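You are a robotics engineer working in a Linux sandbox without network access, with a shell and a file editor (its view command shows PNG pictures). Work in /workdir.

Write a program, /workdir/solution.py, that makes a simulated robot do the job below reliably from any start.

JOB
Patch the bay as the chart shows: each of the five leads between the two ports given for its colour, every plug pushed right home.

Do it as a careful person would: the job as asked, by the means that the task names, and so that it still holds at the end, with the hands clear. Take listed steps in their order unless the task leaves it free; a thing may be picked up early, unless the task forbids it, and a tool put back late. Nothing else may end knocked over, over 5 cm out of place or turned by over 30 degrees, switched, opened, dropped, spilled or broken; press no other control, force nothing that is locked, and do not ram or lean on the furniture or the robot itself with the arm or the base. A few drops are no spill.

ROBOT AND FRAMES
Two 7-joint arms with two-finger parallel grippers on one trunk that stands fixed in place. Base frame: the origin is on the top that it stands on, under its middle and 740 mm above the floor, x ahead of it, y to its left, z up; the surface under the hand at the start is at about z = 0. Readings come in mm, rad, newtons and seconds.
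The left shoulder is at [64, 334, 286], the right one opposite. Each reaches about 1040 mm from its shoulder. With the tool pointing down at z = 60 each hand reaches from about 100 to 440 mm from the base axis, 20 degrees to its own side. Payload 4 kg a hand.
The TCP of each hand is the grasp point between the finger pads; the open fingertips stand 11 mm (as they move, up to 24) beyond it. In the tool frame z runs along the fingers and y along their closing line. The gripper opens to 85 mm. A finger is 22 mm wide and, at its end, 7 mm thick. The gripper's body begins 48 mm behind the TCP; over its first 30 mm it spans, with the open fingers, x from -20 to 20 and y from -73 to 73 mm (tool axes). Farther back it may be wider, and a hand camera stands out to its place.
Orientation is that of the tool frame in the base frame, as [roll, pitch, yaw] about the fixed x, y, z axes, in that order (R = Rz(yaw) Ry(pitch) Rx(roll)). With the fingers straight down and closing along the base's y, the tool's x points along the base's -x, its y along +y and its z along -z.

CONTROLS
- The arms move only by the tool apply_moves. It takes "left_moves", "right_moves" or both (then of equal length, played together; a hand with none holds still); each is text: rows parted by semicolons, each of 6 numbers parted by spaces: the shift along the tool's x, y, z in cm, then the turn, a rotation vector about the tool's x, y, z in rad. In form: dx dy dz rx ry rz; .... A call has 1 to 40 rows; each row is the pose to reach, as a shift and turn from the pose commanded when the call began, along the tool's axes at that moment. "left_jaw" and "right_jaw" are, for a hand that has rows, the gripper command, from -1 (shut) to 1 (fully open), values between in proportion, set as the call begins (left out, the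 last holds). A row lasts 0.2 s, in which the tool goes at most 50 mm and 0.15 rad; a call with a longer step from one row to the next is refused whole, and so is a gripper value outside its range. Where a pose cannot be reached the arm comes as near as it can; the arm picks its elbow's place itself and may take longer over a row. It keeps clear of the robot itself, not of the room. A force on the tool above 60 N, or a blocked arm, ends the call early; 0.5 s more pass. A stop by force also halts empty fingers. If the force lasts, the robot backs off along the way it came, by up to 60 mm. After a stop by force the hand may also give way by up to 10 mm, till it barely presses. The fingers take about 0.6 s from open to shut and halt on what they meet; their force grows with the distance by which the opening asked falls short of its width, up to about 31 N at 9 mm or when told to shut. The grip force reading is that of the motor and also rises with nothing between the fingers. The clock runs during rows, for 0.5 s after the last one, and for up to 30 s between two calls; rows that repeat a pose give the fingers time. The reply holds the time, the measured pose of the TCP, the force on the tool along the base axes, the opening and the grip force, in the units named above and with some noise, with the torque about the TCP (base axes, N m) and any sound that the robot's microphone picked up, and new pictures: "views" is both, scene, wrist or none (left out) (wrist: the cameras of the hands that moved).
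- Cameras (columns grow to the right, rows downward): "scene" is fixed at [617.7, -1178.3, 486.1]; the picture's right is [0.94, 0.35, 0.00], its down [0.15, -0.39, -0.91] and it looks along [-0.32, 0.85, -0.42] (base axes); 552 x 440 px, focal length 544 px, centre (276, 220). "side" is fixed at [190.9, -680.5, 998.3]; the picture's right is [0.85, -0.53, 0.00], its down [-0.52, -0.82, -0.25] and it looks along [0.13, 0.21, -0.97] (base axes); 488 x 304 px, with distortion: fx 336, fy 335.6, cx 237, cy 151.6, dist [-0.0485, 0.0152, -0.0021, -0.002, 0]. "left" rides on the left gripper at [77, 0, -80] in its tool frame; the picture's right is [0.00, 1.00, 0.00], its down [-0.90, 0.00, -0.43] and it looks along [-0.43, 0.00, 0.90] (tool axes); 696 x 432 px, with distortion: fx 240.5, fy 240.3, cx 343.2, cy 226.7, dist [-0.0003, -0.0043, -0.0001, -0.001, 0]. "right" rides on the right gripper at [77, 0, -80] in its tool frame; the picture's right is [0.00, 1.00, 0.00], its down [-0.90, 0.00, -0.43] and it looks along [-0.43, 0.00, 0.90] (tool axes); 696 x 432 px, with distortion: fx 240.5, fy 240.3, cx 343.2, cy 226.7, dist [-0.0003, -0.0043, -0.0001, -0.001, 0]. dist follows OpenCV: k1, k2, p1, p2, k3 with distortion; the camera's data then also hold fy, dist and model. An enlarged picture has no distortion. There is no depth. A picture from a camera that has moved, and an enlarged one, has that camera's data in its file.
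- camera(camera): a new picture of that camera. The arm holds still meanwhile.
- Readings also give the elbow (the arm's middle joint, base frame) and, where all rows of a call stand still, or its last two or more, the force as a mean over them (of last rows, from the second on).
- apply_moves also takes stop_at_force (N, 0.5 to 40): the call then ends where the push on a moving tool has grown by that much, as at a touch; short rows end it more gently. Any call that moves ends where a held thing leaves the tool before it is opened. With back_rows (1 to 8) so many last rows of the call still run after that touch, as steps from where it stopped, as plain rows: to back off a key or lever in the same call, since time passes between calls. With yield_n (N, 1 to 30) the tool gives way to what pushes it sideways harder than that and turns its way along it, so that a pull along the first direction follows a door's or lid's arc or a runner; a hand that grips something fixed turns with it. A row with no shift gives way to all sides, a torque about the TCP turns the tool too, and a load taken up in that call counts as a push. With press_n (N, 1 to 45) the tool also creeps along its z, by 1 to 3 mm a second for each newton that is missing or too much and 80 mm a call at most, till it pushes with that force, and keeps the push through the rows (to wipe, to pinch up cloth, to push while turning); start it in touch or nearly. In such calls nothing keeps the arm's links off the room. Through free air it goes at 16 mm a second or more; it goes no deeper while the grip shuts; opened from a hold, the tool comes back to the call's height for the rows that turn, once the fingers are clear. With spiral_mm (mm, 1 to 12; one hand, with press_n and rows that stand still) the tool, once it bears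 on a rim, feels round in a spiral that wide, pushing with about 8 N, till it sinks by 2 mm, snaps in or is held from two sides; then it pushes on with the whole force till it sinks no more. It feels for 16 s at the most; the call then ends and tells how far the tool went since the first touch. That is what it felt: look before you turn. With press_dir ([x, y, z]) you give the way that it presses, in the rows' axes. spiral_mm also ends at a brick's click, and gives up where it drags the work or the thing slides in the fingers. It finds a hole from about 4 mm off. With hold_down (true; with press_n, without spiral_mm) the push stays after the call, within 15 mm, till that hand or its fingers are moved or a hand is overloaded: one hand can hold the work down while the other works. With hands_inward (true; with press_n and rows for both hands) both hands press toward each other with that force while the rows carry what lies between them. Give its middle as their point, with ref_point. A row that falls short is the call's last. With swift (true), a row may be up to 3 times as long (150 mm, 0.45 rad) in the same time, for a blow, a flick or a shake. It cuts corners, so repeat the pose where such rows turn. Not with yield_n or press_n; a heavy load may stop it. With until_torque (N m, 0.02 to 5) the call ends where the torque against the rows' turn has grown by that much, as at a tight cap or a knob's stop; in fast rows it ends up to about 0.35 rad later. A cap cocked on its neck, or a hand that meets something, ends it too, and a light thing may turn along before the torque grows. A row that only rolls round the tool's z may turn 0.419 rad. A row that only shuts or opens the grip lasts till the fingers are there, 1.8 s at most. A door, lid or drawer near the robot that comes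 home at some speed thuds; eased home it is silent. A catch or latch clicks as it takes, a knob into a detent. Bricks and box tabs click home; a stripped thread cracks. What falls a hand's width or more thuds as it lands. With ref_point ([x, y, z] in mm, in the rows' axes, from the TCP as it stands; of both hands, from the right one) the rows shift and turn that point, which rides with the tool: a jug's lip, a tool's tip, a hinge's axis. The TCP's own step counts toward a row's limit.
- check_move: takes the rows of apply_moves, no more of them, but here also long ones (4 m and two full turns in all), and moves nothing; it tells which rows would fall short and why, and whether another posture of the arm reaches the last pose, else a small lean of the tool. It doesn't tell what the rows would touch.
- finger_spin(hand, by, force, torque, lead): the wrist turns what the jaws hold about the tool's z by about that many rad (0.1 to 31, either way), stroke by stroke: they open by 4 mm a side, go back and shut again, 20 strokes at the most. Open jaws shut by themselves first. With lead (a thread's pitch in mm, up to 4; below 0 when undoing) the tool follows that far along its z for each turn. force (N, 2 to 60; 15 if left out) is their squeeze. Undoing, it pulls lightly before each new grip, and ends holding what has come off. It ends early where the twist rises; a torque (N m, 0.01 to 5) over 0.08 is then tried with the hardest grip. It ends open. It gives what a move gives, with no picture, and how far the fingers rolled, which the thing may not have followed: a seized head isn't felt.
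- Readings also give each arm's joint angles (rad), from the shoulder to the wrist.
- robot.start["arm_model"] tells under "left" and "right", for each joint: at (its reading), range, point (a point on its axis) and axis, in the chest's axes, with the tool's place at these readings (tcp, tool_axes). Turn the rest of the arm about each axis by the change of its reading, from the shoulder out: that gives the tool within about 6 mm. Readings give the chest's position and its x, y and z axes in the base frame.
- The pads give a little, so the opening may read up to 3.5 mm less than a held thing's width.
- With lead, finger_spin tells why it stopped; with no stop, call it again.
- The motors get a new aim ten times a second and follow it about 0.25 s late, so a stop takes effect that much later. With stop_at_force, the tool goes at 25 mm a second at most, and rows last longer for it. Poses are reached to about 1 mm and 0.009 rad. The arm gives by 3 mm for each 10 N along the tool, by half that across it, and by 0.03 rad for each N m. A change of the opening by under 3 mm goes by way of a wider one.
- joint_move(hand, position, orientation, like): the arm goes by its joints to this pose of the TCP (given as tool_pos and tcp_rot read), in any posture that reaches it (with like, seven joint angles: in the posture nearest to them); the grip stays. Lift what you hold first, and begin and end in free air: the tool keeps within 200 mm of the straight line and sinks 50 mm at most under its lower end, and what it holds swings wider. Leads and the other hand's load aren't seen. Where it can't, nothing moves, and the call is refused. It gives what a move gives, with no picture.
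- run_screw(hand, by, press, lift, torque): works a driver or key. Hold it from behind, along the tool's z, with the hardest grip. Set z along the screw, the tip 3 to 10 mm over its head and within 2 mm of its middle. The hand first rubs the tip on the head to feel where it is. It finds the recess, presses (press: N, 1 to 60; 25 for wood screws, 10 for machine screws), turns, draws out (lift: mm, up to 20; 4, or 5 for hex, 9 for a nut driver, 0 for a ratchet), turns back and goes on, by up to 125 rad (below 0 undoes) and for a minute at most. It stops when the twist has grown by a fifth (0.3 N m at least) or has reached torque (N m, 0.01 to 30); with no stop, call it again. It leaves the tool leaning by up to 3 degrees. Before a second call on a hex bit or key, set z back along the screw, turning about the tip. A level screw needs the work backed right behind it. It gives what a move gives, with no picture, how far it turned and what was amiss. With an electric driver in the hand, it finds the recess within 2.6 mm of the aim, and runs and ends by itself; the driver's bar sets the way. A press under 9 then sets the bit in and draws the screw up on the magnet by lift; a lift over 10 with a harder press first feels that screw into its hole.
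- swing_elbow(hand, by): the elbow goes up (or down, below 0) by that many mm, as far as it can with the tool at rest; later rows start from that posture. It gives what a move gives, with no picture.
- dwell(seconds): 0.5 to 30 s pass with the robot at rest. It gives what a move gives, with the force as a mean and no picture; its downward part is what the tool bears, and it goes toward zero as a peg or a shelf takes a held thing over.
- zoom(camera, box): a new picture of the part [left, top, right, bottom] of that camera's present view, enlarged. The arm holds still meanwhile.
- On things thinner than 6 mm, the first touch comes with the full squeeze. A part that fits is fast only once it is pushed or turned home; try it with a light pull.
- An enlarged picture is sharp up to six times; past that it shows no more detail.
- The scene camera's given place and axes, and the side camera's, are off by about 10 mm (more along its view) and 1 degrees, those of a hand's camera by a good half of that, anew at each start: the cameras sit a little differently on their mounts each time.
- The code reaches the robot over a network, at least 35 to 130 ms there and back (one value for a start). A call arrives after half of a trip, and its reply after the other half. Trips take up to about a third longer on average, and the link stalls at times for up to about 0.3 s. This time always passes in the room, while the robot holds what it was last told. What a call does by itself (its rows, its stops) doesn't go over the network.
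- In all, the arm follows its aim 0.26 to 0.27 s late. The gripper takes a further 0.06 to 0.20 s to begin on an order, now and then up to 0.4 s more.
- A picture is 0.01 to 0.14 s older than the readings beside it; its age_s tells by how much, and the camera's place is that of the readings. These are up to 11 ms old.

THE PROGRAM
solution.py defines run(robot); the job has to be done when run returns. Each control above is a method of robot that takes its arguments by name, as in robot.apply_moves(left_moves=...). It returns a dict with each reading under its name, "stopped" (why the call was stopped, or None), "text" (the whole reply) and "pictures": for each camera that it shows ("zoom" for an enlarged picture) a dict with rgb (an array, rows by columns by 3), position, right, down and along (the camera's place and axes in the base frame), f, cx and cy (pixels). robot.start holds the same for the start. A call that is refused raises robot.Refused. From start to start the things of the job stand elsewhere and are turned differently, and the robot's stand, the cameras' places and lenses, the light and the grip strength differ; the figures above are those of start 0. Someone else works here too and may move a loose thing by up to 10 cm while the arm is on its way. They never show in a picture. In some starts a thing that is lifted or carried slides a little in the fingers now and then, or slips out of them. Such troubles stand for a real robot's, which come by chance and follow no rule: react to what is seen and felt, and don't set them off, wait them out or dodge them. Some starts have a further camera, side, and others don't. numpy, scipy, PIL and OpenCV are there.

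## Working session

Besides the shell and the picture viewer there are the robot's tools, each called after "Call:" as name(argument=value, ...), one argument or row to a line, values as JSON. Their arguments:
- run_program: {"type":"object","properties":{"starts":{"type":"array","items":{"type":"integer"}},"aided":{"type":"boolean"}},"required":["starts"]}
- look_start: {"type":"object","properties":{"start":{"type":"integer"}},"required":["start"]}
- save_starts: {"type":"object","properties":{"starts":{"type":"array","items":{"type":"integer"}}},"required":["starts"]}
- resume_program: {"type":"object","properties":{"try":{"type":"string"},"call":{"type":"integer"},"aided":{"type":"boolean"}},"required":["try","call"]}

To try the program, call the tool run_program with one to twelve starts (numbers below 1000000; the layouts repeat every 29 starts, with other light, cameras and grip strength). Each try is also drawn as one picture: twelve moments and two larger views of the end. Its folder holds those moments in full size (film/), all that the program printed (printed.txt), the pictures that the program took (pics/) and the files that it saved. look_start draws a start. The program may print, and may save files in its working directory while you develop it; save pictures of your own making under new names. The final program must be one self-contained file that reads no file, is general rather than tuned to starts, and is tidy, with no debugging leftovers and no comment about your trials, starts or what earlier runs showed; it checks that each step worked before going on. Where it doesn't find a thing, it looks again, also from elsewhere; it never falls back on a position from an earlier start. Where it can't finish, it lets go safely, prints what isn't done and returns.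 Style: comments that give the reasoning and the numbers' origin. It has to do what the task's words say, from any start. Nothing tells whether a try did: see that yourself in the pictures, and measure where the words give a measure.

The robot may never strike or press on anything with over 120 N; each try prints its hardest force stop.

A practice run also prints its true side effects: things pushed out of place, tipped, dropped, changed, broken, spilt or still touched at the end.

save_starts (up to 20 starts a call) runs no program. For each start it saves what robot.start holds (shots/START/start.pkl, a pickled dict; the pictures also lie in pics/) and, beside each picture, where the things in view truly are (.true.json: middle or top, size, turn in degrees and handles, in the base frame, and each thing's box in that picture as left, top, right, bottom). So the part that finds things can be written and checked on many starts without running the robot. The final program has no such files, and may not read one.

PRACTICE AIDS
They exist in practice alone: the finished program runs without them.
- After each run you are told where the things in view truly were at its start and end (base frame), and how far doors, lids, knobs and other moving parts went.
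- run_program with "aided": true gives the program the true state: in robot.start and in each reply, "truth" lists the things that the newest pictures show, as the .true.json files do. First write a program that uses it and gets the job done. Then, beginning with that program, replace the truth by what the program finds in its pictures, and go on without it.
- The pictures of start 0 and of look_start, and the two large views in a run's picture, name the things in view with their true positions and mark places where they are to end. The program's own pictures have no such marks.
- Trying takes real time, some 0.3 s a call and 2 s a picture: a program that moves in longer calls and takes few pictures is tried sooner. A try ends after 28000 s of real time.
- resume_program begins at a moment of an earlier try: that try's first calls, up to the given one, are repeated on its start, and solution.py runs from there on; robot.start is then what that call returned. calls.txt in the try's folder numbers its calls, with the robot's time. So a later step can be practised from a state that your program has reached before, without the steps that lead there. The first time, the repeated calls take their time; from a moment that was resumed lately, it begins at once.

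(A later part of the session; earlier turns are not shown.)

View /workdir/pics/a.png

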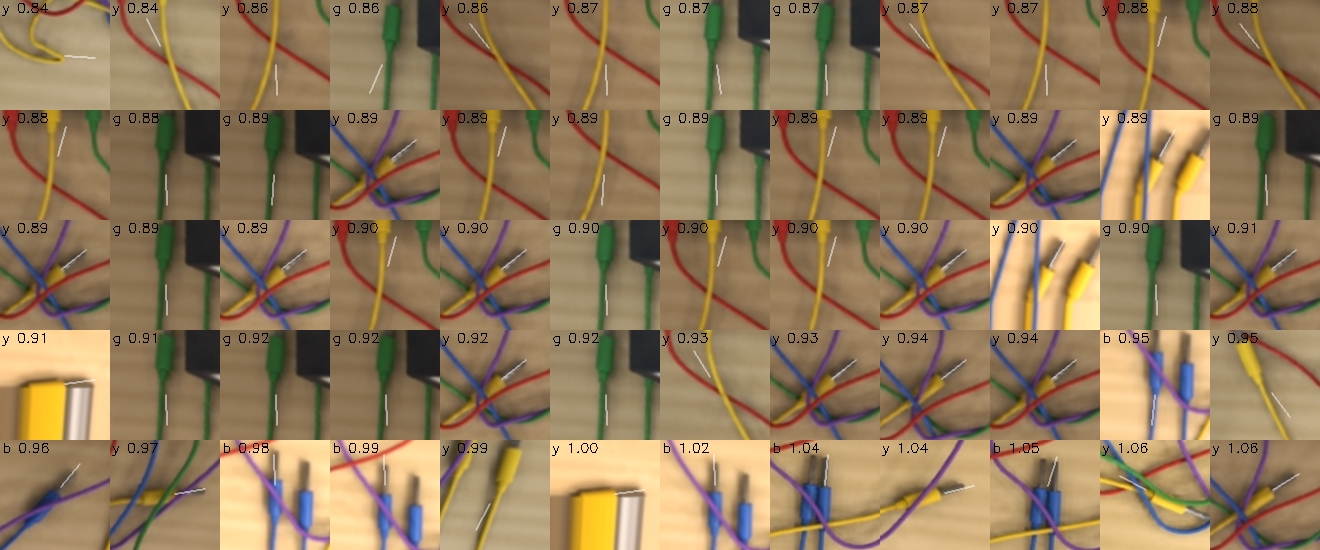

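```bash
cd /workdir; wc -l dev/p1* dev/p2* dev/p3* dev/p4* dev/dbg.py; cat dev/build.sh; cat dev/p1*.py
```

```text
  449 dev/p1_core.py
  318 dev/p2_see.py
  238 dev/p3_plan.py
  498 dev/p4_job.py
  113 dev/dbg.py
 1616 total
#!/bin/bash
cd /workdir
cat dev/p1_core.py dev/p2_see.py dev/p3_plan.py dev/p4_job.py $([ "$1" = final ] || echo dev/dbg.py) > solution.py
python -m py_compile solution.py && wc -l solution.py
"""Patch the bay as the chart shows, with the right arm and its hand camera.

The camera is first calibrated on the bay's own ports and the chart is read.
Then, plug by plug: survey the table, look closely at the next plug, grip its
barrel (or first lift it into the open by its cord, if it lies badly), carry it
to its port, aim by sight and push until it snaps. Every move near the bay
stops at a light touch, because the bay stands loose and must not be dragged.
Lengths are in mm, angles in rad, forces in N.
"""
import functools
import itertools
import re

import cv2
import numpy as np
from scipy.optimize import least_squares
from scipy.spatial.transform import Rotation

UP = np.array([0.0, 0.0, 1.0])

# The bay's sizes, measured in calibrated pictures. Bay coordinates: x along the
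# front from port 1 to port 12, y into the bay (0 on the front), z up.
BAY_LENGTH, BAY_DEPTH, BAY_HEIGHT = 483.0, 110.0, 88.0
PORT_X = np.r_[-209.5 + 37.0 * np.arange(6), 24.5 + 37.0 * np.arange(6)]
PORT_Z = 40.0
NUT_FLATS, NUT_HOLE = 13.4, 7.6
LABEL_X, LABEL_Z = (7.0, 227.0), (54.5, 83.5)  # the two white strips over the ports

# The arm. Its wrist stays between 243 mm (elbow folded) and 730 mm (stretched) from the shoulder.
SHOULDER = np.array([64.0, -334.0, 286.0])
WRIST_TO_TCP, WRIST_NEAREST, WRIST_FURTHEST = 309.5, 252.0, 700.0
TOUCH = 5.0  # N; five times the force reading's noise, and a third of what drags the bay
SAFE_Z = 125.0  # a TCP this high keeps the fingertips 13 mm over the bay


class Trouble(Exception):
    """A step did not work out."""


def unit(v):
    return v / np.linalg.norm(v)


def level(v):
    return unit(v * [1, 1, 0])


def turn(rotvec):
    return Rotation.from_rotvec(rotvec).as_matrix()


def rotvec(matrix):
    return Rotation.from_matrix(matrix).as_rotvec()


def heading(angle):
    return np.stack([np.cos(angle), np.sin(angle), np.zeros_like(angle, float)], -1)


def angle_between(a, b):
    """The turn about the vertical from a to b."""
    return np.arctan2(np.cross(a, b)[..., 2], np.sum((a * b)[..., :2], -1))


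def apart(a, b):
    """The distance as seen from above."""
    return np.linalg.norm((a - b)[..., :2], axis=-1)


def grip_axes(ahead, tilt=0.0, roll=0.0):
    """Tool axes for fingers that close across the level direction `ahead`,
    with the camera behind them. tilt leans the wrist back, roll leans it to
    the right."""
    z = np.sin(tilt) * ahead - np.cos(tilt) * UP
    x = -np.cos(tilt) * ahead - np.sin(tilt) * UP
    return turn(ahead * roll) @ np.c_[x, np.cross(z, x), z]


# ---------------------------------------------------------------- pictures

class View:
    """One picture with its camera. `mount` is the camera's error on its
    mount: a shift and a rotation vector in the camera's own axes."""

    def __init__(self, picture, mount):
        self.rgb = np.ascontiguousarray(picture["rgb"])
        self.size = np.array(self.rgb.shape[1::-1])
        self.focal = np.array([picture["f"], picture.get("fy", picture["f"])])
        # The given centre counts from the picture's corner, arrays from the first pixel's middle.
        self.centre = np.array([picture["cx"], picture["cy"]]) - 0.5
        self.dist = np.array(picture.get("dist", np.zeros(5)), float)
        u, _, vt = np.linalg.svd(np.c_[picture["right"], picture["down"], picture["along"]])
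        self.given_axes = u @ vt
        self.given_place = np.array(picture["position"], float)
        self.remount(mount)

    def remount(self, mount):
        self.place = self.given_place + self.given_axes @ mount[:3]
        self.axes = self.given_axes @ turn(mount[3:])

    def project(self, points):
        d = (points - self.place) @ self.axes
        depth = np.maximum(d[..., 2], 1e-3)
        x, y = d[..., 0] / depth, d[..., 1] / depth
        if self.dist.any():
            k1, k2, p1, p2 = self.dist[:4]
            r2 = np.minimum(x * x + y * y, 4.0)  # the lens model only holds within the picture
            radial = 1 + k1 * r2 + k2 * r2 * r2
            x, y = (x * radial + 2 * p1 * x * y + p2 * (r2 + 2 * x * x),
                    y * radial + p1 * (r2 + 2 * y * y) + 2 * p2 * x * y)
        return np.clip(np.stack([x, y], -1) * self.focal + self.centre, -1e4, 1e4)

    def holds(self, pixels, margin=1.0):
        return np.all((pixels >= margin) & (pixels <= self.size - 1 - margin), -1)

    def sample(self, points, image=None):
        """The picture's values at a 2-D grid of points, and where they lie inside it."""
        pixels = self.project(points).astype(np.float32)
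        values = cv2.remap(self.rgb if image is None else image, pixels[..., 0], pixels[..., 1],
                           cv2.INTER_LINEAR, borderMode=cv2.BORDER_REPLICATE)
        return values, self.holds(pixels)

    def outline(self, points):
        """The pixels that the convex body with these corners covers."""
        mask = np.zeros(self.rgb.shape[:2], np.uint8)
        cv2.fillConvexPoly(mask, cv2.convexHull(np.round(self.project(points) * 4).astype(np.int32)), 1, shift=2)
        return mask > 0


def grid(origin, across, along, xs, ys):
    return origin + np.asarray(xs)[None, :, None] * across + np.asarray(ys)[:, None, None] * along


# --------------------------------------------------------------------- arm

def fingertip(gap):
    """How far the fingertips stand beyond the TCP: 11 mm when open, 24 when shut."""
    return 11 + 13 * np.sqrt(max(1 - (gap / 86) ** 2, 0))


def wrist_distance(place, axes):
    return np.linalg.norm(place - WRIST_TO_TCP * axes[:, 2] - SHOULDER)


def winding(place, axes):
    """The hand's heading, counted counter-clockwise from the arm's own. The last
    joint allows about -0.2 to 5.4."""
    return (angle_between(place - WRIST_TO_TCP * axes[:, 2] - SHOULDER, -axes[:, 0]) + 0.6) % (2 * np.pi) - 0.6


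def eased(place, axes):
    """The same pose, leant away from the shoulder or towards it as far as the elbow needs."""
    away = turn(np.cross(UP, level(place - SHOULDER)) * 0.02)
    for _ in range(45):
        distance = wrist_distance(place, axes)
        if WRIST_NEAREST <= distance <= WRIST_FURTHEST:
            break
        axes = (away if distance < WRIST_NEAREST else away.T) @ axes
    return place, axes


class Arm:
    """An arm, moved to poses (place, axes) in the base frame."""

    def __init__(self, robot, side):
        self.robot, self.side = robot, side
        self.mount = np.zeros(6)
        self.take(robot.start)
        self.first = (self.view, self.place, self.axes)

    def take(self, reply):
        self.place = np.array(reply[self.side + "_tool_pos"], float)
        self.axes = Rotation.from_euler("xyz", reply[self.side + "_tcp_rot"]).as_matrix()
        self.force = np.array(reply[self.side + "_wrist_force"], float)
        self.gap = float(reply[self.side + "_finger_gap"])
        # The last joint reads about 2.85 less than the winding, which tells whether the hand is a whole turn further.
        self.winding = winding(self.place, self.axes)
        self.winding += 2 * np.pi * round((reply[self.side + "_joint angles"][6] + 2.85 - self.winding) / (2 * np.pi))
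        self.stopped = reply["stopped"]
        self.snapped = bool(re.search(r"heard:.*snap", reply["text"]))
        picture = (reply.get("pictures") or {}).get(self.side)
        self.view = View(picture, self.mount) if picture else None

    def rows(self, poses, step, hold=0):
        """Rows through the poses. They count from the measured pose, so each
        move also takes out what the last one missed."""
        rows, last = [], np.zeros(6)
        for place, axes in poses:
            goal = np.r_[self.axes.T @ (place - self.place), rotvec(self.axes.T @ axes)]
            count = int(np.ceil(max(np.linalg.norm((goal - last)[:3]) / step,
                                    np.linalg.norm((goal - last)[3:]) / 0.12, 1)))
            rows += [last + (goal - last) * (k + 1) / count for k in range(count)]
            last = goal
        return [" ".join("%.5f" % v for v in np.r_[row[:3] / 10, row[3:]]) for row in rows + [last] * hold]

    def follow(self, poses, guard=None, hold=0, gap=None, look=False, **options):
        """Go through the poses; with a guard, slowly and only until the push has
        grown by so many N. Returns whether the move ran to its end."""
        rows = self.rows(poses, 40 if guard is None else 20, max(hold, look))  # a picture needs the arm at rest
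        if len(rows) > 40:  # too many for one call
            half = poses[:len(poses) // 2] or [eased((self.place + poses[0][0]) / 2, self.axes)]
            return (self.follow(half, guard, gap=gap) and np.linalg.norm(self.place - half[-1][0]) < 25
                    and self.follow(poses[len(poses) // 2:], guard, hold, look=look))
        if guard is not None:
            options["stop_at_force"] = float(guard)
        if gap is not None:
            options[self.side + "_jaw"] = float(np.clip(gap / 42.5 - 1, -1, 1))
        if look:
            options["views"] = "wrist"
        self.take(self.robot.apply_moves(**{self.side + "_moves": ";".join(rows)}, **options))
        return not self.stopped

    def go(self, poses, **options):
        """Follow the poses, and insist on getting there."""
        for way in (poses, poses[-1:]):  # a fast move may end some mm off
            if not self.follow(way, **options):
                raise Trouble("the hand met something on its way")
            if self.is_at(*poses[-1]):
                return
        raise Trouble("the arm fell short of a pose")

    def is_at(self, place, axes):
        """The arm stops short without a word where it would meet the robot's body."""
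        return np.linalg.norm(self.place - place) < 6 and np.linalg.norm(rotvec(self.axes.T @ axes)) < 0.06

    def set_gap(self, gap):
        self.follow([(self.place, self.axes)], gap=gap, hold=3)

    def press(self, way, force):
        """Push along a direction until the held thing goes no further, feeling round for a hole if it meets a rim."""
        self.follow([(self.place, self.axes)], hold=2, press_n=force, spiral_mm=4, press_dir=(self.axes.T @ way).tolist())

    def rise(self, first=()):
        """Go up to the safe height. A taut cord clings to the rubber pads and would drag the
        bay along, so wherever something pulls, the hand gives way to it and sinks a little."""
        for _ in range(6):
            if self.place[2] > SAFE_Z - 3 and np.linalg.norm(self.force) < 3.5:
                return
            if np.linalg.norm(self.force[:2]) > 2:
                self.follow([(self.place + level(self.force) * 15 - UP * np.clip(self.place[2] - 45, 0, 30), self.axes)],
                            guard=2 * TOUCH)
                first = ()
            place = first[-1][0] if first else self.place
            self.follow([*first, eased(np.r_[place[:2], max(place[2], SAFE_Z)], self.axes)], guard=TOUCH - 1)
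            first = ()

    def hover(self, place, axes, **options):
        """Go to a pose over the top of everything, turning the way that the last joint allows."""
        self.rise()
        swing = winding(place, axes) - self.winding
        for _ in range(int(abs(swing) / 2)):
            self.follow([eased((self.place + place) / 2, turn(UP * np.sign(swing) * 1.8) @ self.axes)])
        self.go([(place, axes)], **options)

    def reaches(self, poses):
        """Whether the robot says that it could go through these poses from here."""
        swing = winding(*poses[0]) - self.winding
        vias = [eased((self.place + poses[0][0]) / 2, turn(UP * swing * share) @ self.axes) for share in (0.3, 0.6)]
        rows, last = [], np.zeros(3)
        for place, axes in vias * bool(abs(swing) > 2) + poses:
            spin = rotvec(self.axes.T @ axes)
            if np.linalg.norm(spin - last) > np.pi:  # the same turn, counted the other way round
                spin -= 2 * np.pi * unit(spin)
            rows.append(" ".join("%.5f" % v for v in np.r_[self.axes.T @ (place - self.place) / 10, spin]))
            last = spin
        return "short" not in self.robot.check_move(**{self.side + "_moves": ";".join(rows)})["text"]

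    def zoom(self, points, times):
        """A picture round some points, enlarged so many times or as far as they all show."""
        view, place, axes = self.first  # the camera rides on the hand, so any picture tells where a point shows
        view.remount(self.mount)
        pixels = view.project(place + (np.atleast_2d(points) - self.place) @ self.axes @ axes.T)
        half = view.size / 2 * np.clip((np.ptp(pixels, axis=0) / view.size).max(), 1 / times, 1)
        middle = np.clip((pixels.min(0) + pixels.max(0)) / 2, half, view.size - half)
        box = [int(v) for v in np.r_[middle - half, middle + half]]
        return View(self.robot.zoom(camera=self.side, box=box)["pictures"]["zoom"], self.mount)

    def shown(self, view, slack):
        """Where the hand itself may show in its picture: the pads, their links
        and the body, as slices (half width in x, y from, y to, z) grown by `slack`."""
        mask = np.zeros(view.rgb.shape[:2], bool)
        tip, half = fingertip(self.gap), self.gap / 2
        for side in (-1, 1):
            for slices in ([(11, half, half + 14, tip), (11, half, half + 14, tip - 38)],
                           [(19, half - 1, half + 20, tip - 36), (19, 5, 73, -55), (19, half, half + 32, tip - 45)],
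                           [(30, 0, 40, -50), (38, 0, 73, -72)]):
                box = [(x * (width + slack), side * y, z + slack) for width, inner, outer, z in slices
                       for x in (-1, 1) for y in (inner - slack, outer + slack)]
                mask |= view.outline(self.place + np.array(box) @ self.axes.T)
        return mask


# --------------------------------------------------------------------- bay

class Bay:
    """The bay's frame: the middle of its front's lower edge and its turn."""

    def __init__(self, x, y, yaw):
        self.numbers = np.array([x, y, yaw])
        self.origin = np.array([x, y, 0.0])
        self.along = heading(yaw)
        self.inward = heading(yaw + np.pi / 2)
        self.axes = np.c_[self.along, self.inward, UP]

    def point(self, x, y, z):
        return self.origin + self.axes @ np.array([x, y, z], float)

    def local(self, points):
        return (points - self.origin) @ self.axes

    def port(self, index):
        return self.point(PORT_X[index], 0, PORT_Z)

    def corners(self):
        return np.array([self.point(x, y, z) for x in (-BAY_LENGTH / 2, BAY_LENGTH / 2)
                         for y in (0, BAY_DEPTH) for z in (0, BAY_HEIGHT)])

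    def moved_from(self, other):
        return np.linalg.norm(self.corners() - other.corners(), axis=1).max()


def darkness(view, hidden):
    """1 where a picture with the bay in it is as black as the bay, -1 where it is not, 0 where hidden."""
    light = np.log(cv2.GaussianBlur(view.rgb.max(2).astype(np.float32), (0, 0), 1.0) + 4)
    black, usual = np.percentile(light[~hidden], [4, 60])
    return np.clip((black + 0.45 * (usual - black) - light) * 5, -1, 1).astype(np.float32) * ~hidden


def fit_outline(view, dark, guesses):
    """Shift the bay, from each guess, until its outline covers the most black and its
    labels the least. Returns the best fit, or None if what that covers is not the bay."""
    def parts(trial):
        labels = np.zeros(dark.shape, bool)
        if trial.local(view.place)[1] < 0:
            for side in (-1, 1):
                labels |= view.outline(np.array([trial.point(side * x, 0, z) for x in LABEL_X for z in LABEL_Z]))
        return dark[view.outline(trial.corners()) & ~labels], dark[labels]

    def score(trial):
        box, labels = parts(trial)
        return box.sum() - labels.sum()

    def climb(bay):
        for size in (16, 8, 4, 2, 1):
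            changes = np.array([[*bay.along[:2], 0], [*bay.inward[:2], 0], [0, 0, 2 / BAY_LENGTH]]) * size
            for _ in range(10):
                best = max([bay] + [Bay(*(bay.numbers + change)) for change in (*changes, *-changes)], key=score)
                if best is bay:
                    break
                bay = best
        return bay

    bay = max(map(climb, guesses), key=score)
    box = parts(bay)[0]
    return bay if np.sum(box > 0) > max(3000, 2 * np.sum(box < 0)) else None


def find_bay(view, hidden):
    """The black box of the bay's size anywhere in a picture from above, or None."""
    dark = darkness(view, hidden)
    # A bar of the bay's size is turned in steps over a 5 mm map at two thirds of the bay's height.
    steps = np.arange(-700, 700, 5.0)
    middle = np.r_[view.place[:2], 60.0]
    plan, inside = view.sample(grid(middle, heading(0), heading(np.pi / 2), steps, steps), dark)
    plan[~inside] = 0
    x, y = np.meshgrid(np.arange(-56, 57) * 5.0, np.arange(-56, 57) * 5.0)
    best = (-np.inf,)
    for yaw in np.radians(np.arange(0, 180, 6)):
        beyond = np.maximum(np.abs(x * np.cos(yaw) + y * np.sin(yaw)) - BAY_LENGTH / 2,
                            np.abs(y * np.cos(yaw) - x * np.sin(yaw)) - BAY_DEPTH / 2)
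        bar = (beyond < 0) - 0.7 * ((beyond > 15) & (beyond < 40))
        _, score, _, spot = cv2.minMaxLoc(cv2.filter2D(plan, -1, bar.astype(np.float32)))
        best = max(best, (score, yaw, spot))
    _, yaw, spot = best
    centre = middle + np.r_[steps[spot[0]], steps[spot[1]], 0]
    if heading(yaw + np.pi / 2) @ (centre - SHOULDER) < 0:  # the front is the side towards the arm
        yaw -= np.pi
    # The bar only covers the black top, which seems to lie the further back the lower it is seen from.
    fronts = [centre - heading(yaw + np.pi / 2) * (BAY_DEPTH / 2 + shift) for shift in (-30, -10, 10, 30)]
    return fit_outline(view, dark, [Bay(*front[:2], yaw) for front in fronts])


def find_nuts(view, bay, reach, ports=(0, 11)):
    """Centres of the hexagon nuts within `reach` of a stretch of the port row
    (as bay x, bay z, match), from the picture laid flat on the bay's front."""
    cell = 0.33
    xs = np.arange(PORT_X[ports[0]] - reach - 12, PORT_X[ports[-1]] + reach + 12, cell)
    zs = np.arange(PORT_Z - reach - 12, PORT_Z + reach + 12, cell)
    front, inside = view.sample(grid(bay.origin, bay.along, UP, xs, zs), view.rgb.astype(np.float32).mean(2))
    half = int(10 / cell)
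    x, z = np.meshgrid(np.arange(-half, half + 1) * cell, np.arange(-half, half + 1) * cell)
    flat = np.max([np.abs(x * np.cos(a) + z * np.sin(a)) for a in np.radians([0, 60, 120])], 0)
    nut = np.clip((NUT_FLATS / 2 - flat) / cell + 0.5, 0, 1)
    nut *= np.clip((np.hypot(x, z) - NUT_HOLE / 2) / cell + 0.5, 0, 1)
    match = cv2.matchTemplate(front, cv2.GaussianBlur(nut.astype(np.float32), (0, 0), 0.6 / cell), cv2.TM_CCOEFF_NORMED)
    whole = cv2.erode(inside.astype(np.uint8), np.ones((2 * half + 1,) * 2, np.uint8))[half:-half, half:-half] > 0
    peaks = (match == cv2.dilate(match, np.ones((31, 31), np.uint8))) & (match > 0.6) & whole
    nuts = []
    for row, col in np.argwhere(peaks[1:-1, 1:-1]) + 1:
        offsets = [0.5 * (a - c) / min(a - 2 * b + c, -1e-9)
                   for a, b, c in (match[row, col - 1:col + 2], match[row - 1:row + 2, col])]
        nuts.append((xs[col + half] + offsets[0] * cell, zs[row + half] + offsets[1] * cell, match[row, col]))
    return np.array(nuts).reshape(-1, 3)


def number_ports(view, bay):
    """Sightings (view, port, pixel) of the ports where the bay is only roughly
    known: the wider gap between ports 6 and 7 and the row's ends tell which is which."""
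    nuts = find_nuts(view, bay, 35)
    nuts = nuts[nuts[:, 2] > 0.78]  # a nut matches with about 0.95, the printed O of "OUT" with 0.73
    best = (0, [])
    for first, index, scale in itertools.product(nuts, range(len(PORT_X)), np.arange(0.85, 1.16, 0.02)):
        off = np.abs(nuts[:, 0, None] - first[0] - (PORT_X - PORT_X[index]) * scale)
        near = (off.min(1) < 5) & (np.abs(nuts[:, 1] - first[1]) < 4 + 0.06 * np.abs(nuts[:, 0] - first[0]))
        best = max(best, (np.sum(6 - off.min(1)[near]), list(zip(np.flatnonzero(near), off.argmin(1)[near]))))
    return [(view, port, view.project(bay.point(nuts[k, 0], 0, nuts[k, 1]))) for k, port in best[1]]


def sight_ports(view, bay, reach):
    """Sightings of the ports whose nuts show clearly within `reach` of their expected places."""
    sightings = []
    for x, z, match in find_nuts(view, bay, reach):
        port = int(np.argmin(np.abs(PORT_X - x)))
        if match > 0.86 and np.hypot(x - PORT_X[port], z - PORT_Z) < reach:
            sightings.append((view, port, view.project(bay.point(x, 0, z))))
    return sightings


def fit_bay(sightings, bay, mount, free_mount):
    """The bay's pose, and if free the camera's mounting error, that best explain
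    the sightings. Returns both and the mean miss in mm."""
    views = list({id(view): view for view, _, _ in sightings}.values())
    groups = [(view, np.array([i for v, i, _ in sightings if v is view]),
               np.array([p for v, _, p in sightings if v is view])) for view in views]

    def misses(numbers):
        trial, out = Bay(*numbers[:3]), []
        for view, indices, pixels in groups:
            view.remount(numbers[3:] if free_mount else mount)
            ports = trial.origin + PORT_X[indices, None] * trial.along + PORT_Z * UP
            depth = np.clip((ports - view.place) @ view.axes[:, 2], 50, 400)
            out.append((view.project(ports) - pixels) * depth[:, None] / view.focal)
        # The mount is good to some 6 mm and 0.6 degrees, a sighting to 0.15 mm.
        return np.r_[np.concatenate(out).ravel(), numbers[3:] / np.repeat([6.0, 0.01], 3) * 0.15]

    fit = least_squares(misses, np.r_[bay.numbers, mount], loss="soft_l1", f_scale=0.3,
                        x_scale=[1, 1, 0.005, 1, 1, 1, 0.005, 0.005, 0.005])
    miss = np.linalg.norm(misses(fit.x)[:-6].reshape(-1, 2), axis=1).mean()
    return Bay(*fit.x[:3]), (fit.x[3:] if free_mount else mount), miss
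```

```bash
cd /workdir; cat dev/p2*.py
```

```text
# ----------------------------------------------------------------- colours

COLOURS = ("red", "yellow", "green", "blue", "purple")
# Each colour as (log R/G, log B/G), counted from midway between the table top
# and neutral grey, so that the lamp's colour and strength drop out.
HUES = np.array([[1.17, -0.03], [0.10, -1.29], [-0.86, -0.57], [-0.68, 0.77], [0.39, 0.88]], np.float32)
TABLE_TO_MIDWAY = np.array([-0.06, 0.165], np.float32)
COLOURED = 0.42  # share of the full colour from which a pixel counts; greys and tables stay under 0.3


def chroma(rgb):
    logs = np.log(cv2.GaussianBlur(rgb.astype(np.float32), (0, 0), 0.6) + 7)  # the offset quiets the grain in the dark
    return logs[..., [0, 2]] - logs[..., 1:2]


def find_neutral(view, bay):
    """The colour midway between grey and the table top, which fills most of the space before the bay."""
    rgb, inside = view.sample(grid(bay.origin, bay.along, bay.inward, np.arange(-200, 200, 4), np.arange(-200, -20, 4)))
    return np.median(chroma(rgb)[inside], 0) + TABLE_TO_MIDWAY


def colour_shares(rgb, neutral):
    """For each pixel and lead colour, how much of that colour it shows (0 to about 1)."""
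    offset = chroma(rgb) - neutral
    along = offset @ (HUES / np.linalg.norm(HUES, axis=1, keepdims=True)).T
    shares = along / np.linalg.norm(HUES, axis=1)
    return np.where(along >= along.max(-1, keepdims=True), shares, 0).astype(np.float32)


def colour_labels(shares):
    return np.where(shares.max(-1) > COLOURED, shares.argmax(-1), -1)


def disc(radius):
    return cv2.getStructuringElement(cv2.MORPH_ELLIPSE, (2 * radius + 1,) * 2)


# ------------------------------------------------------------------- chart

def read_chart(view, neutral, rightwards):
    """The two ports of each colour, from the chart's drawing of the bay, where
    each plug is a coloured dot on the row of ports. Returns None if unclear."""
    labels = colour_labels(colour_shares(view.rgb, neutral))
    dots = []
    for colour in range(len(COLOURS)):
        # A dot is a thick spot: it is the widest place of the line that ends in it.
        width = cv2.GaussianBlur(cv2.distanceTransform((labels == colour).astype(np.uint8), cv2.DIST_L2, 5), (0, 0), 1)
        peaks = (width == cv2.dilate(width, disc(12))) & (width > 4.5)
        for blob in cv2.connectedComponentsWithStats(cv2.dilate(peaks.astype(np.uint8), disc(6)))[3][1:]:
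            dots.append((*blob, colour))
    dots = np.array(dots).reshape(-1, 3)
    for a, b in itertools.combinations(dots[:, :2], 2):
        length = np.linalg.norm(b - a)
        along = (b - a) * np.sign((b - a) @ rightwards) / max(length, 1)
        row = dots[np.abs((dots[:, :2] - a) @ [along[1], -along[0]]) < 0.012 * length]
        if sorted(row[:, 2]) != sorted(2 * list(range(len(COLOURS)))):
            continue
        row = row[np.argsort(row[:, :2] @ along)]
        places = row[:, :2] @ along / length
        # The drawing is spaced as the bay is, with its wider gap after port 6; a parabola allows for perspective.
        fits = sorted((np.polyfit(PORT_X[list(ports)], places, 2, full=True)[1][0], ports)
                      for ports in itertools.combinations(range(len(PORT_X)), len(row)))
        if fits[0][0] < 0.25 * fits[1][0]:
            return {colour: [port for port, dot in zip(fits[0][1], row) if dot[2] == colour]
                    for colour in range(len(COLOURS))}
    return None


# ------------------------------------------------------------------- plugs

# A lead's sizes, measured in calibrated pictures. Places along a plug count backwards
# from its shoulder, the barrel's front, which meets the nut when the plug is home.
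PIN, BARREL, TAIL, CORD = 30.0, 34.0, 10.0, 370.0
PIN_RADIUS, BARREL_RADIUS = 3.2, 7.0


class Plug:
    def __init__(self, colour, shoulder, ahead, score=0.0):
        self.colour, self.shoulder, self.ahead, self.score = colour, shoulder, ahead, score
        self.side = unit(np.cross(ahead, UP))
        self.top = np.cross(self.side, ahead)

    def at(self, back):
        return self.shoulder - np.multiply.outer(back, self.ahead)

    def rings(self, *sections):
        """Points round the axis, for sections given as (place along it, radius)."""
        angles = np.linspace(0, 2 * np.pi, 36, endpoint=False)
        circle = np.outer(np.cos(angles), self.side) + np.outer(np.sin(angles), self.top)
        return np.concatenate([self.at(back) + radius * circle for back, radius in sections])

    def shown(self, view, slack):
        radius = BARREL_RADIUS + slack
        return view.outline(self.rings((-slack, radius), (BARREL + slack, radius), (BARREL + TAIL, 3 + slack)))


class Plan:
    """A picture laid flat at the height of a lying plug's axis: a map in bay
    coordinates with 1 mm to a pixel. A close look only counts near its middle,
    where raised cords still show in their true places; `around` fills in the rest."""
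    CORNER, SIZE = np.array([-450, -380]), (850, 500)

    def __init__(self, view, bay, neutral, hidden, around=None):
        self.bay, self.around = bay, around
        self.points = grid(bay.origin + BARREL_RADIUS * UP, bay.along, bay.inward,
                           self.CORNER[0] + np.arange(self.SIZE[0]), self.CORNER[1] + np.arange(self.SIZE[1]))
        self.rgb, self.known = view.sample(self.points)
        self.known &= view.sample(self.points, hidden.astype(np.uint8))[0] == 0
        self.light = np.log(self.rgb.max(2).astype(np.float32) + 7)
        if around is not None:
            self.known &= apart(self.points, view.place) < 130
            self.rgb[~self.known] = around.rgb[~self.known]
            self.light[~self.known] = around.light[~self.known]
            self.known |= around.known
        self.shares = colour_shares(self.rgb, neutral) * self.known[..., None]
        self.labels = colour_labels(self.shares)
        wood = np.linalg.norm(chroma(self.rgb) - neutral + TABLE_TO_MIDWAY, axis=2) < 0.22
        self.off_table = cv2.morphologyEx((~wood & (self.labels < 0)).astype(np.uint8), cv2.MORPH_OPEN, disc(9)) > 0

    def pixels(self, points):
        return np.round(self.bay.local(points)[..., :2] - self.CORNER).astype(np.int32)

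    def read(self, image, points):
        col, row = np.moveaxis(self.pixels(points), -1, 0)
        return image[np.clip(row, 0, image.shape[0] - 1), np.clip(col, 0, image.shape[1] - 1)]

    def stroke(self, points, radius):
        """The pixels within `radius` of the line through the points."""
        mask = np.zeros(self.known.shape, np.uint8)
        return cv2.polylines(mask, [self.pixels(points)], False, 1, int(2 * radius)) > 0

    def presence(self, colour):
        """1 where the colour shows, 0 where it does not, and a half where it could be hidden."""
        present = np.clip((self.shares[..., colour] - COLOURED) * 4 + 0.5, 0, 1)
        present[~self.known | ((self.labels >= 0) & (self.labels != colour))] = 0.5
        return present


def spots(backs, sides):
    return np.array(list(itertools.product(backs, sides)), float)


# Spots of a lying plug's picture, as (back from the shoulder, sideways), with the weight of its colour there.
PLUG_PATTERN = [(spots(np.linspace(2, 32, 11), (-5, 5)), 0.65),  # the barrel's flanks, which a cord lacks
                (spots(np.linspace(2, 32, 11), (-2, 2)), 0.35),
                (spots((36, 38, 40, 42), (-1.5, 0, 1.5)), 0.25),
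                (spots((46, 49, 52), (0,)), 0.1),
                (spots((-4, -7, -10), (-4, -1.5, 0, 1.5, 4)), -0.35),
                (spots(np.linspace(2, 32, 6), (-10.5, 10.5)), -0.3),
                (spots((39, 42), (-7, 7)), -0.15)]
PIN_SPOTS = spots(np.linspace(-27, -8, 6), (-1, 1))
BESIDE_PIN = spots(np.linspace(-27, -8, 6), (-9, 9))


def find_plugs(plan, colour, count):
    """Up to `count` plugs of a colour that lie on the table, the clearest first.
    A free plug scores about 1.5, one under other cords about 1."""
    present = plan.presence(colour)
    thick = cv2.blur((plan.labels == colour).astype(np.float32), (11, 11)) > 0.58  # a cord fills at most half
    middles = plan.points[thick]
    middles = middles[::len(middles) // 1500 + 1]
    if not len(middles) or not count:
        return []
    angles = np.radians(np.arange(0, 360, 6))
    scores = np.zeros((len(middles), len(angles)))
    for k, angle in enumerate(angles):
        def mean(image, where):
            offsets = np.outer(BARREL / 2 - where[:, 0], heading(angle)) + np.outer(where[:, 1], heading(angle - np.pi / 2))
            return plan.read(image, middles[:, None] + offsets).mean(1)
        scores[:, k] = sum(weight * mean(present, where) for where, weight in PLUG_PATTERN)
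        scores[:, k] += 0.15 * np.clip((mean(plan.light, BESIDE_PIN) - mean(plan.light, PIN_SPOTS)) / 0.3, -1, 1)
    plugs = []
    while len(plugs) < count and scores.max() > 0.8:
        i, k = np.unravel_index(scores.argmax(), scores.shape)
        ahead = heading(angles[k])
        plugs.append(Plug(colour, middles[i] + ahead * BARREL / 2, ahead, scores[i, k]))
        offsets = middles - middles[i]
        scores[(np.abs(offsets @ ahead) < BARREL * 0.7) & (np.abs(offsets @ plugs[-1].side) < 11)] = 0
    return plugs


STRIDE = 4


def trace_cord(plan, colour, start, way, length):
    """Points STRIDE apart along the smoothest line of a colour that leaves `start`
    this way, for as far as it shows. The likeliest 150 lines are followed at a time."""
    present = cv2.GaussianBlur(plan.presence(colour), (0, 0), 1.0)
    bends = np.linspace(-0.45, 0.45, 9)  # the tightest bend of a cord has a radius of about 10 mm
    lines, angles, scores = start[None, None], np.arctan2(way[1:2], way[:1]), np.zeros(1)
    best = (0, lines[0])
    for _ in range(int(length / STRIDE)):
        parents = np.repeat(np.arange(len(lines)), len(bends))
        angles = (angles[:, None] + bends).ravel()
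        ends = lines[parents, -1] + STRIDE * heading(angles)
        seen = plan.read(present, ends)
        seen[(apart(lines[parents, :-6], ends[:, None]) < 5).any(1)] = 0.3  # a line gains nothing by doubling back
        scores = (scores[:, None] - 1.5 * bends ** 2).ravel() + seen - 0.53
        order = np.argsort(-scores)
        cells = np.round(np.c_[ends[:, :2] / 1.5, angles / 0.15]) @ [1e7, 1e3, 1]
        keep = order[np.sort(np.unique(cells[order], return_index=True)[1])[:150]]
        lines, angles, scores = np.concatenate([lines[parents[keep]], ends[keep, None]], 1), angles[keep], scores[keep]
        if scores[0] > best[0]:
            best = (scores[0], lines[0])
    return best[1]


def trace_lead(plan, plug):
    """Points STRIDE apart along a lead, from a plug's shoulder back. The cord is followed
    in the survey, which has no seams, and then drawn onto its place in a close look."""
    way = -level(plug.ahead)
    path = plug.shoulder + np.outer(np.arange(0, BARREL + TAIL, STRIDE), way)
    path = np.r_[path, trace_cord(plan.around or plan, plug.colour, path[-1] + way * STRIDE, way, CORD / 2)]
    if plan.around:
        ridge = cv2.GaussianBlur((plan.labels == plug.colour).astype(np.float32), (0, 0), 2.5)
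        shifts = np.arange(-12, 12.1, 0.5)
        lines = path[:, None] + np.cross(np.gradient(path, axis=0) / STRIDE, UP)[:, None] * shifts[:, None]
        path = lines[np.arange(len(path)), np.argmax(plan.read(ridge, lines) - 0.0015 * shifts ** 2, 1)]
    return path


def outline_edges(view, shares, foreign, plug, reach):
    """Where the barrel ends in the picture, searched up to `reach` across its expected
    outline. Returns the outline's points in the plug's own axes, their outward normals
    in the picture, the edge pixels found and the pixels to a mm."""
    points = plug.rings((0, BARREL_RADIUS - 0.5), (0.8, BARREL_RADIUS), (BARREL - 0.8, BARREL_RADIUS),
                        (BARREL, BARREL_RADIUS - 0.5))
    pixels = view.project(points)
    corners = cv2.convexHull(pixels.astype(np.float32), returnPoints=False)[:, 0]
    per_mm = view.focal[0] / ((plug.at(BARREL / 2) - view.place) @ view.axes[:, 2])
    rim, normals = [], []
    for a, b in zip(corners, np.roll(corners, -1)):
        edge = pixels[b] - pixels[a]
        length = np.linalg.norm(edge) / per_mm
        if length < 0.3:
            continue
        normal = unit(np.array([edge[1], -edge[0]]))
        normal *= np.sign(normal @ (pixels[a] - pixels.mean(0)))
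        count = int(np.ceil(length / 1.5))
        rim += [points[a] + (points[b] - points[a]) * (k + 0.5) / count for k in range(count)]
        normals += [normal] * count
    rim, normals = np.array(rim), np.array(normals)
    steps = np.arange(-reach - 1.5, reach + 1.5, 0.1)
    lines = (view.project(rim)[:, None] + normals[:, None] * steps[:, None] * per_mm).astype(np.float32)
    own, spoilt, rgb = (cv2.remap(image, lines[..., 0], lines[..., 1], cv2.INTER_LINEAR)
                        for image in (shares, foreign, view.rgb.astype(np.float32)))

    def fall(profile, value, near):
        """Where a profile falls through the value, nearest to an index."""
        falls = np.flatnonzero((profile[:-1] >= value) & (profile[1:] < value))
        if not len(falls):
            return np.nan
        i = falls[np.argmin(np.abs(falls - near))]
        return i + (profile[i] - value) / (profile[i] - profile[i + 1])

    keep, found = [], []
    for k, profile in enumerate(own):
        end = fall(profile, 0.5 * (np.percentile(profile, 90) + max(np.percentile(profile, 10), 0.1)), len(steps) / 2)
        if profile.max() < COLOURED + 0.1 or profile[-5:].mean() > COLOURED or not 10 <= end < len(steps) - 11:
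            continue
        # The colour's end leans towards the darker side; halfway from the inner to the outer pixel value does not.
        inner, outer = rgb[k, int(end) - 10], rgb[k, int(end) + 10]
        end = fall((rgb[k] - (inner + outer) / 2) @ (inner - outer), 0, end)
        edge = lines[k, 0] + end * (lines[k, 1] - lines[k, 0])
        if view.holds(edge, 3) and spoilt[k, max(int(end) - 10, 0):int(end) + 12].max() < 0.3:
            keep.append(k)
            found.append(edge)
    rim = (rim[keep] - plug.shoulder) @ np.c_[plug.ahead, plug.side, plug.top]
    return rim, normals[keep], np.array(found).reshape(-1, 2), per_mm


def fit_outline_of_plug(view, shares, foreign, guess, freedom):
    def moved(change):  # turns are about the barrel's middle
        ahead = turn(guess.top * change[3] + guess.side * change[4]) @ guess.ahead
        middle = guess.at(BARREL / 2) + np.c_[guess.ahead, guess.side, guess.top] @ change[:3]
        return Plug(guess.colour, middle + ahead * BARREL / 2, ahead)

    def misses(trial):
        plug = moved(trial)
        points = plug.shoulder + rim @ np.array([plug.ahead, plug.side, plug.top])
        off = np.sum((found - view.project(points)) * normals, 1) / per_mm
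        off -= (normals @ across) ** 2 * np.interp(-rim[:, 0], (0, BARREL), trial[5:])
        return np.r_[off / np.sqrt(1 + np.abs(off) / (0.15 * reach)), trial / np.r_[freedom, 0.5, 0.5] * 0.5]

    across = unit(view.project(guess.at(BARREL / 2) + guess.side) - view.project(guess.at(BARREL / 2)))
    # The last two numbers: how much too wide the barrel looks at either end, as its flanks lie in shade.
    change = np.zeros(7)
    for reach in (3.5, 2.0, 1.2):
        rim, normals, found, per_mm = outline_edges(view, shares, foreign, moved(change), reach)
        if len(rim) < 15:
            return Plug(guess.colour, guess.shoulder, guess.ahead)
        change = least_squares(misses, change, x_scale=[1, 1, 1, 0.03, 0.03, 1, 1]).x
    plug = moved(change)
    agree = np.abs(misses(change)[:len(rim)]) < 0.3
    # A whole outline has about 75 points. Only those round the barrel's ends fix it lengthwise.
    at_ends = np.sum(agree & (np.abs(rim[:, 0] + BARREL / 2) > BARREL / 2 - 1))
    plug.score = agree.sum() / 75 * min(0.5 + at_ends / 16, 1)
    return plug


def fit_plug(view, neutral, guesses, freedom):
    """Fit a barrel's outline to the picture, from one guess after the other until
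    it fits well. `freedom` tells how far a guess may be off: ahead, sideways, up,
    turn and pitch. The plug's score is the share of its outline that agrees."""
    shares = colour_shares(view.rgb, neutral)
    labels = colour_labels(shares)
    colour = guesses[0].colour
    own, foreign = np.ascontiguousarray(shares[..., colour]), ((labels >= 0) & (labels != colour)).astype(np.float32)
    best = None
    for guess in guesses:
        plug = fit_outline_of_plug(view, own, foreign, guess, freedom)
        if best is None or plug.score > best.score + 0.08:  # the likelier guesses come first
            best = plug
        if best.score > 0.72:
            break
    return best
```

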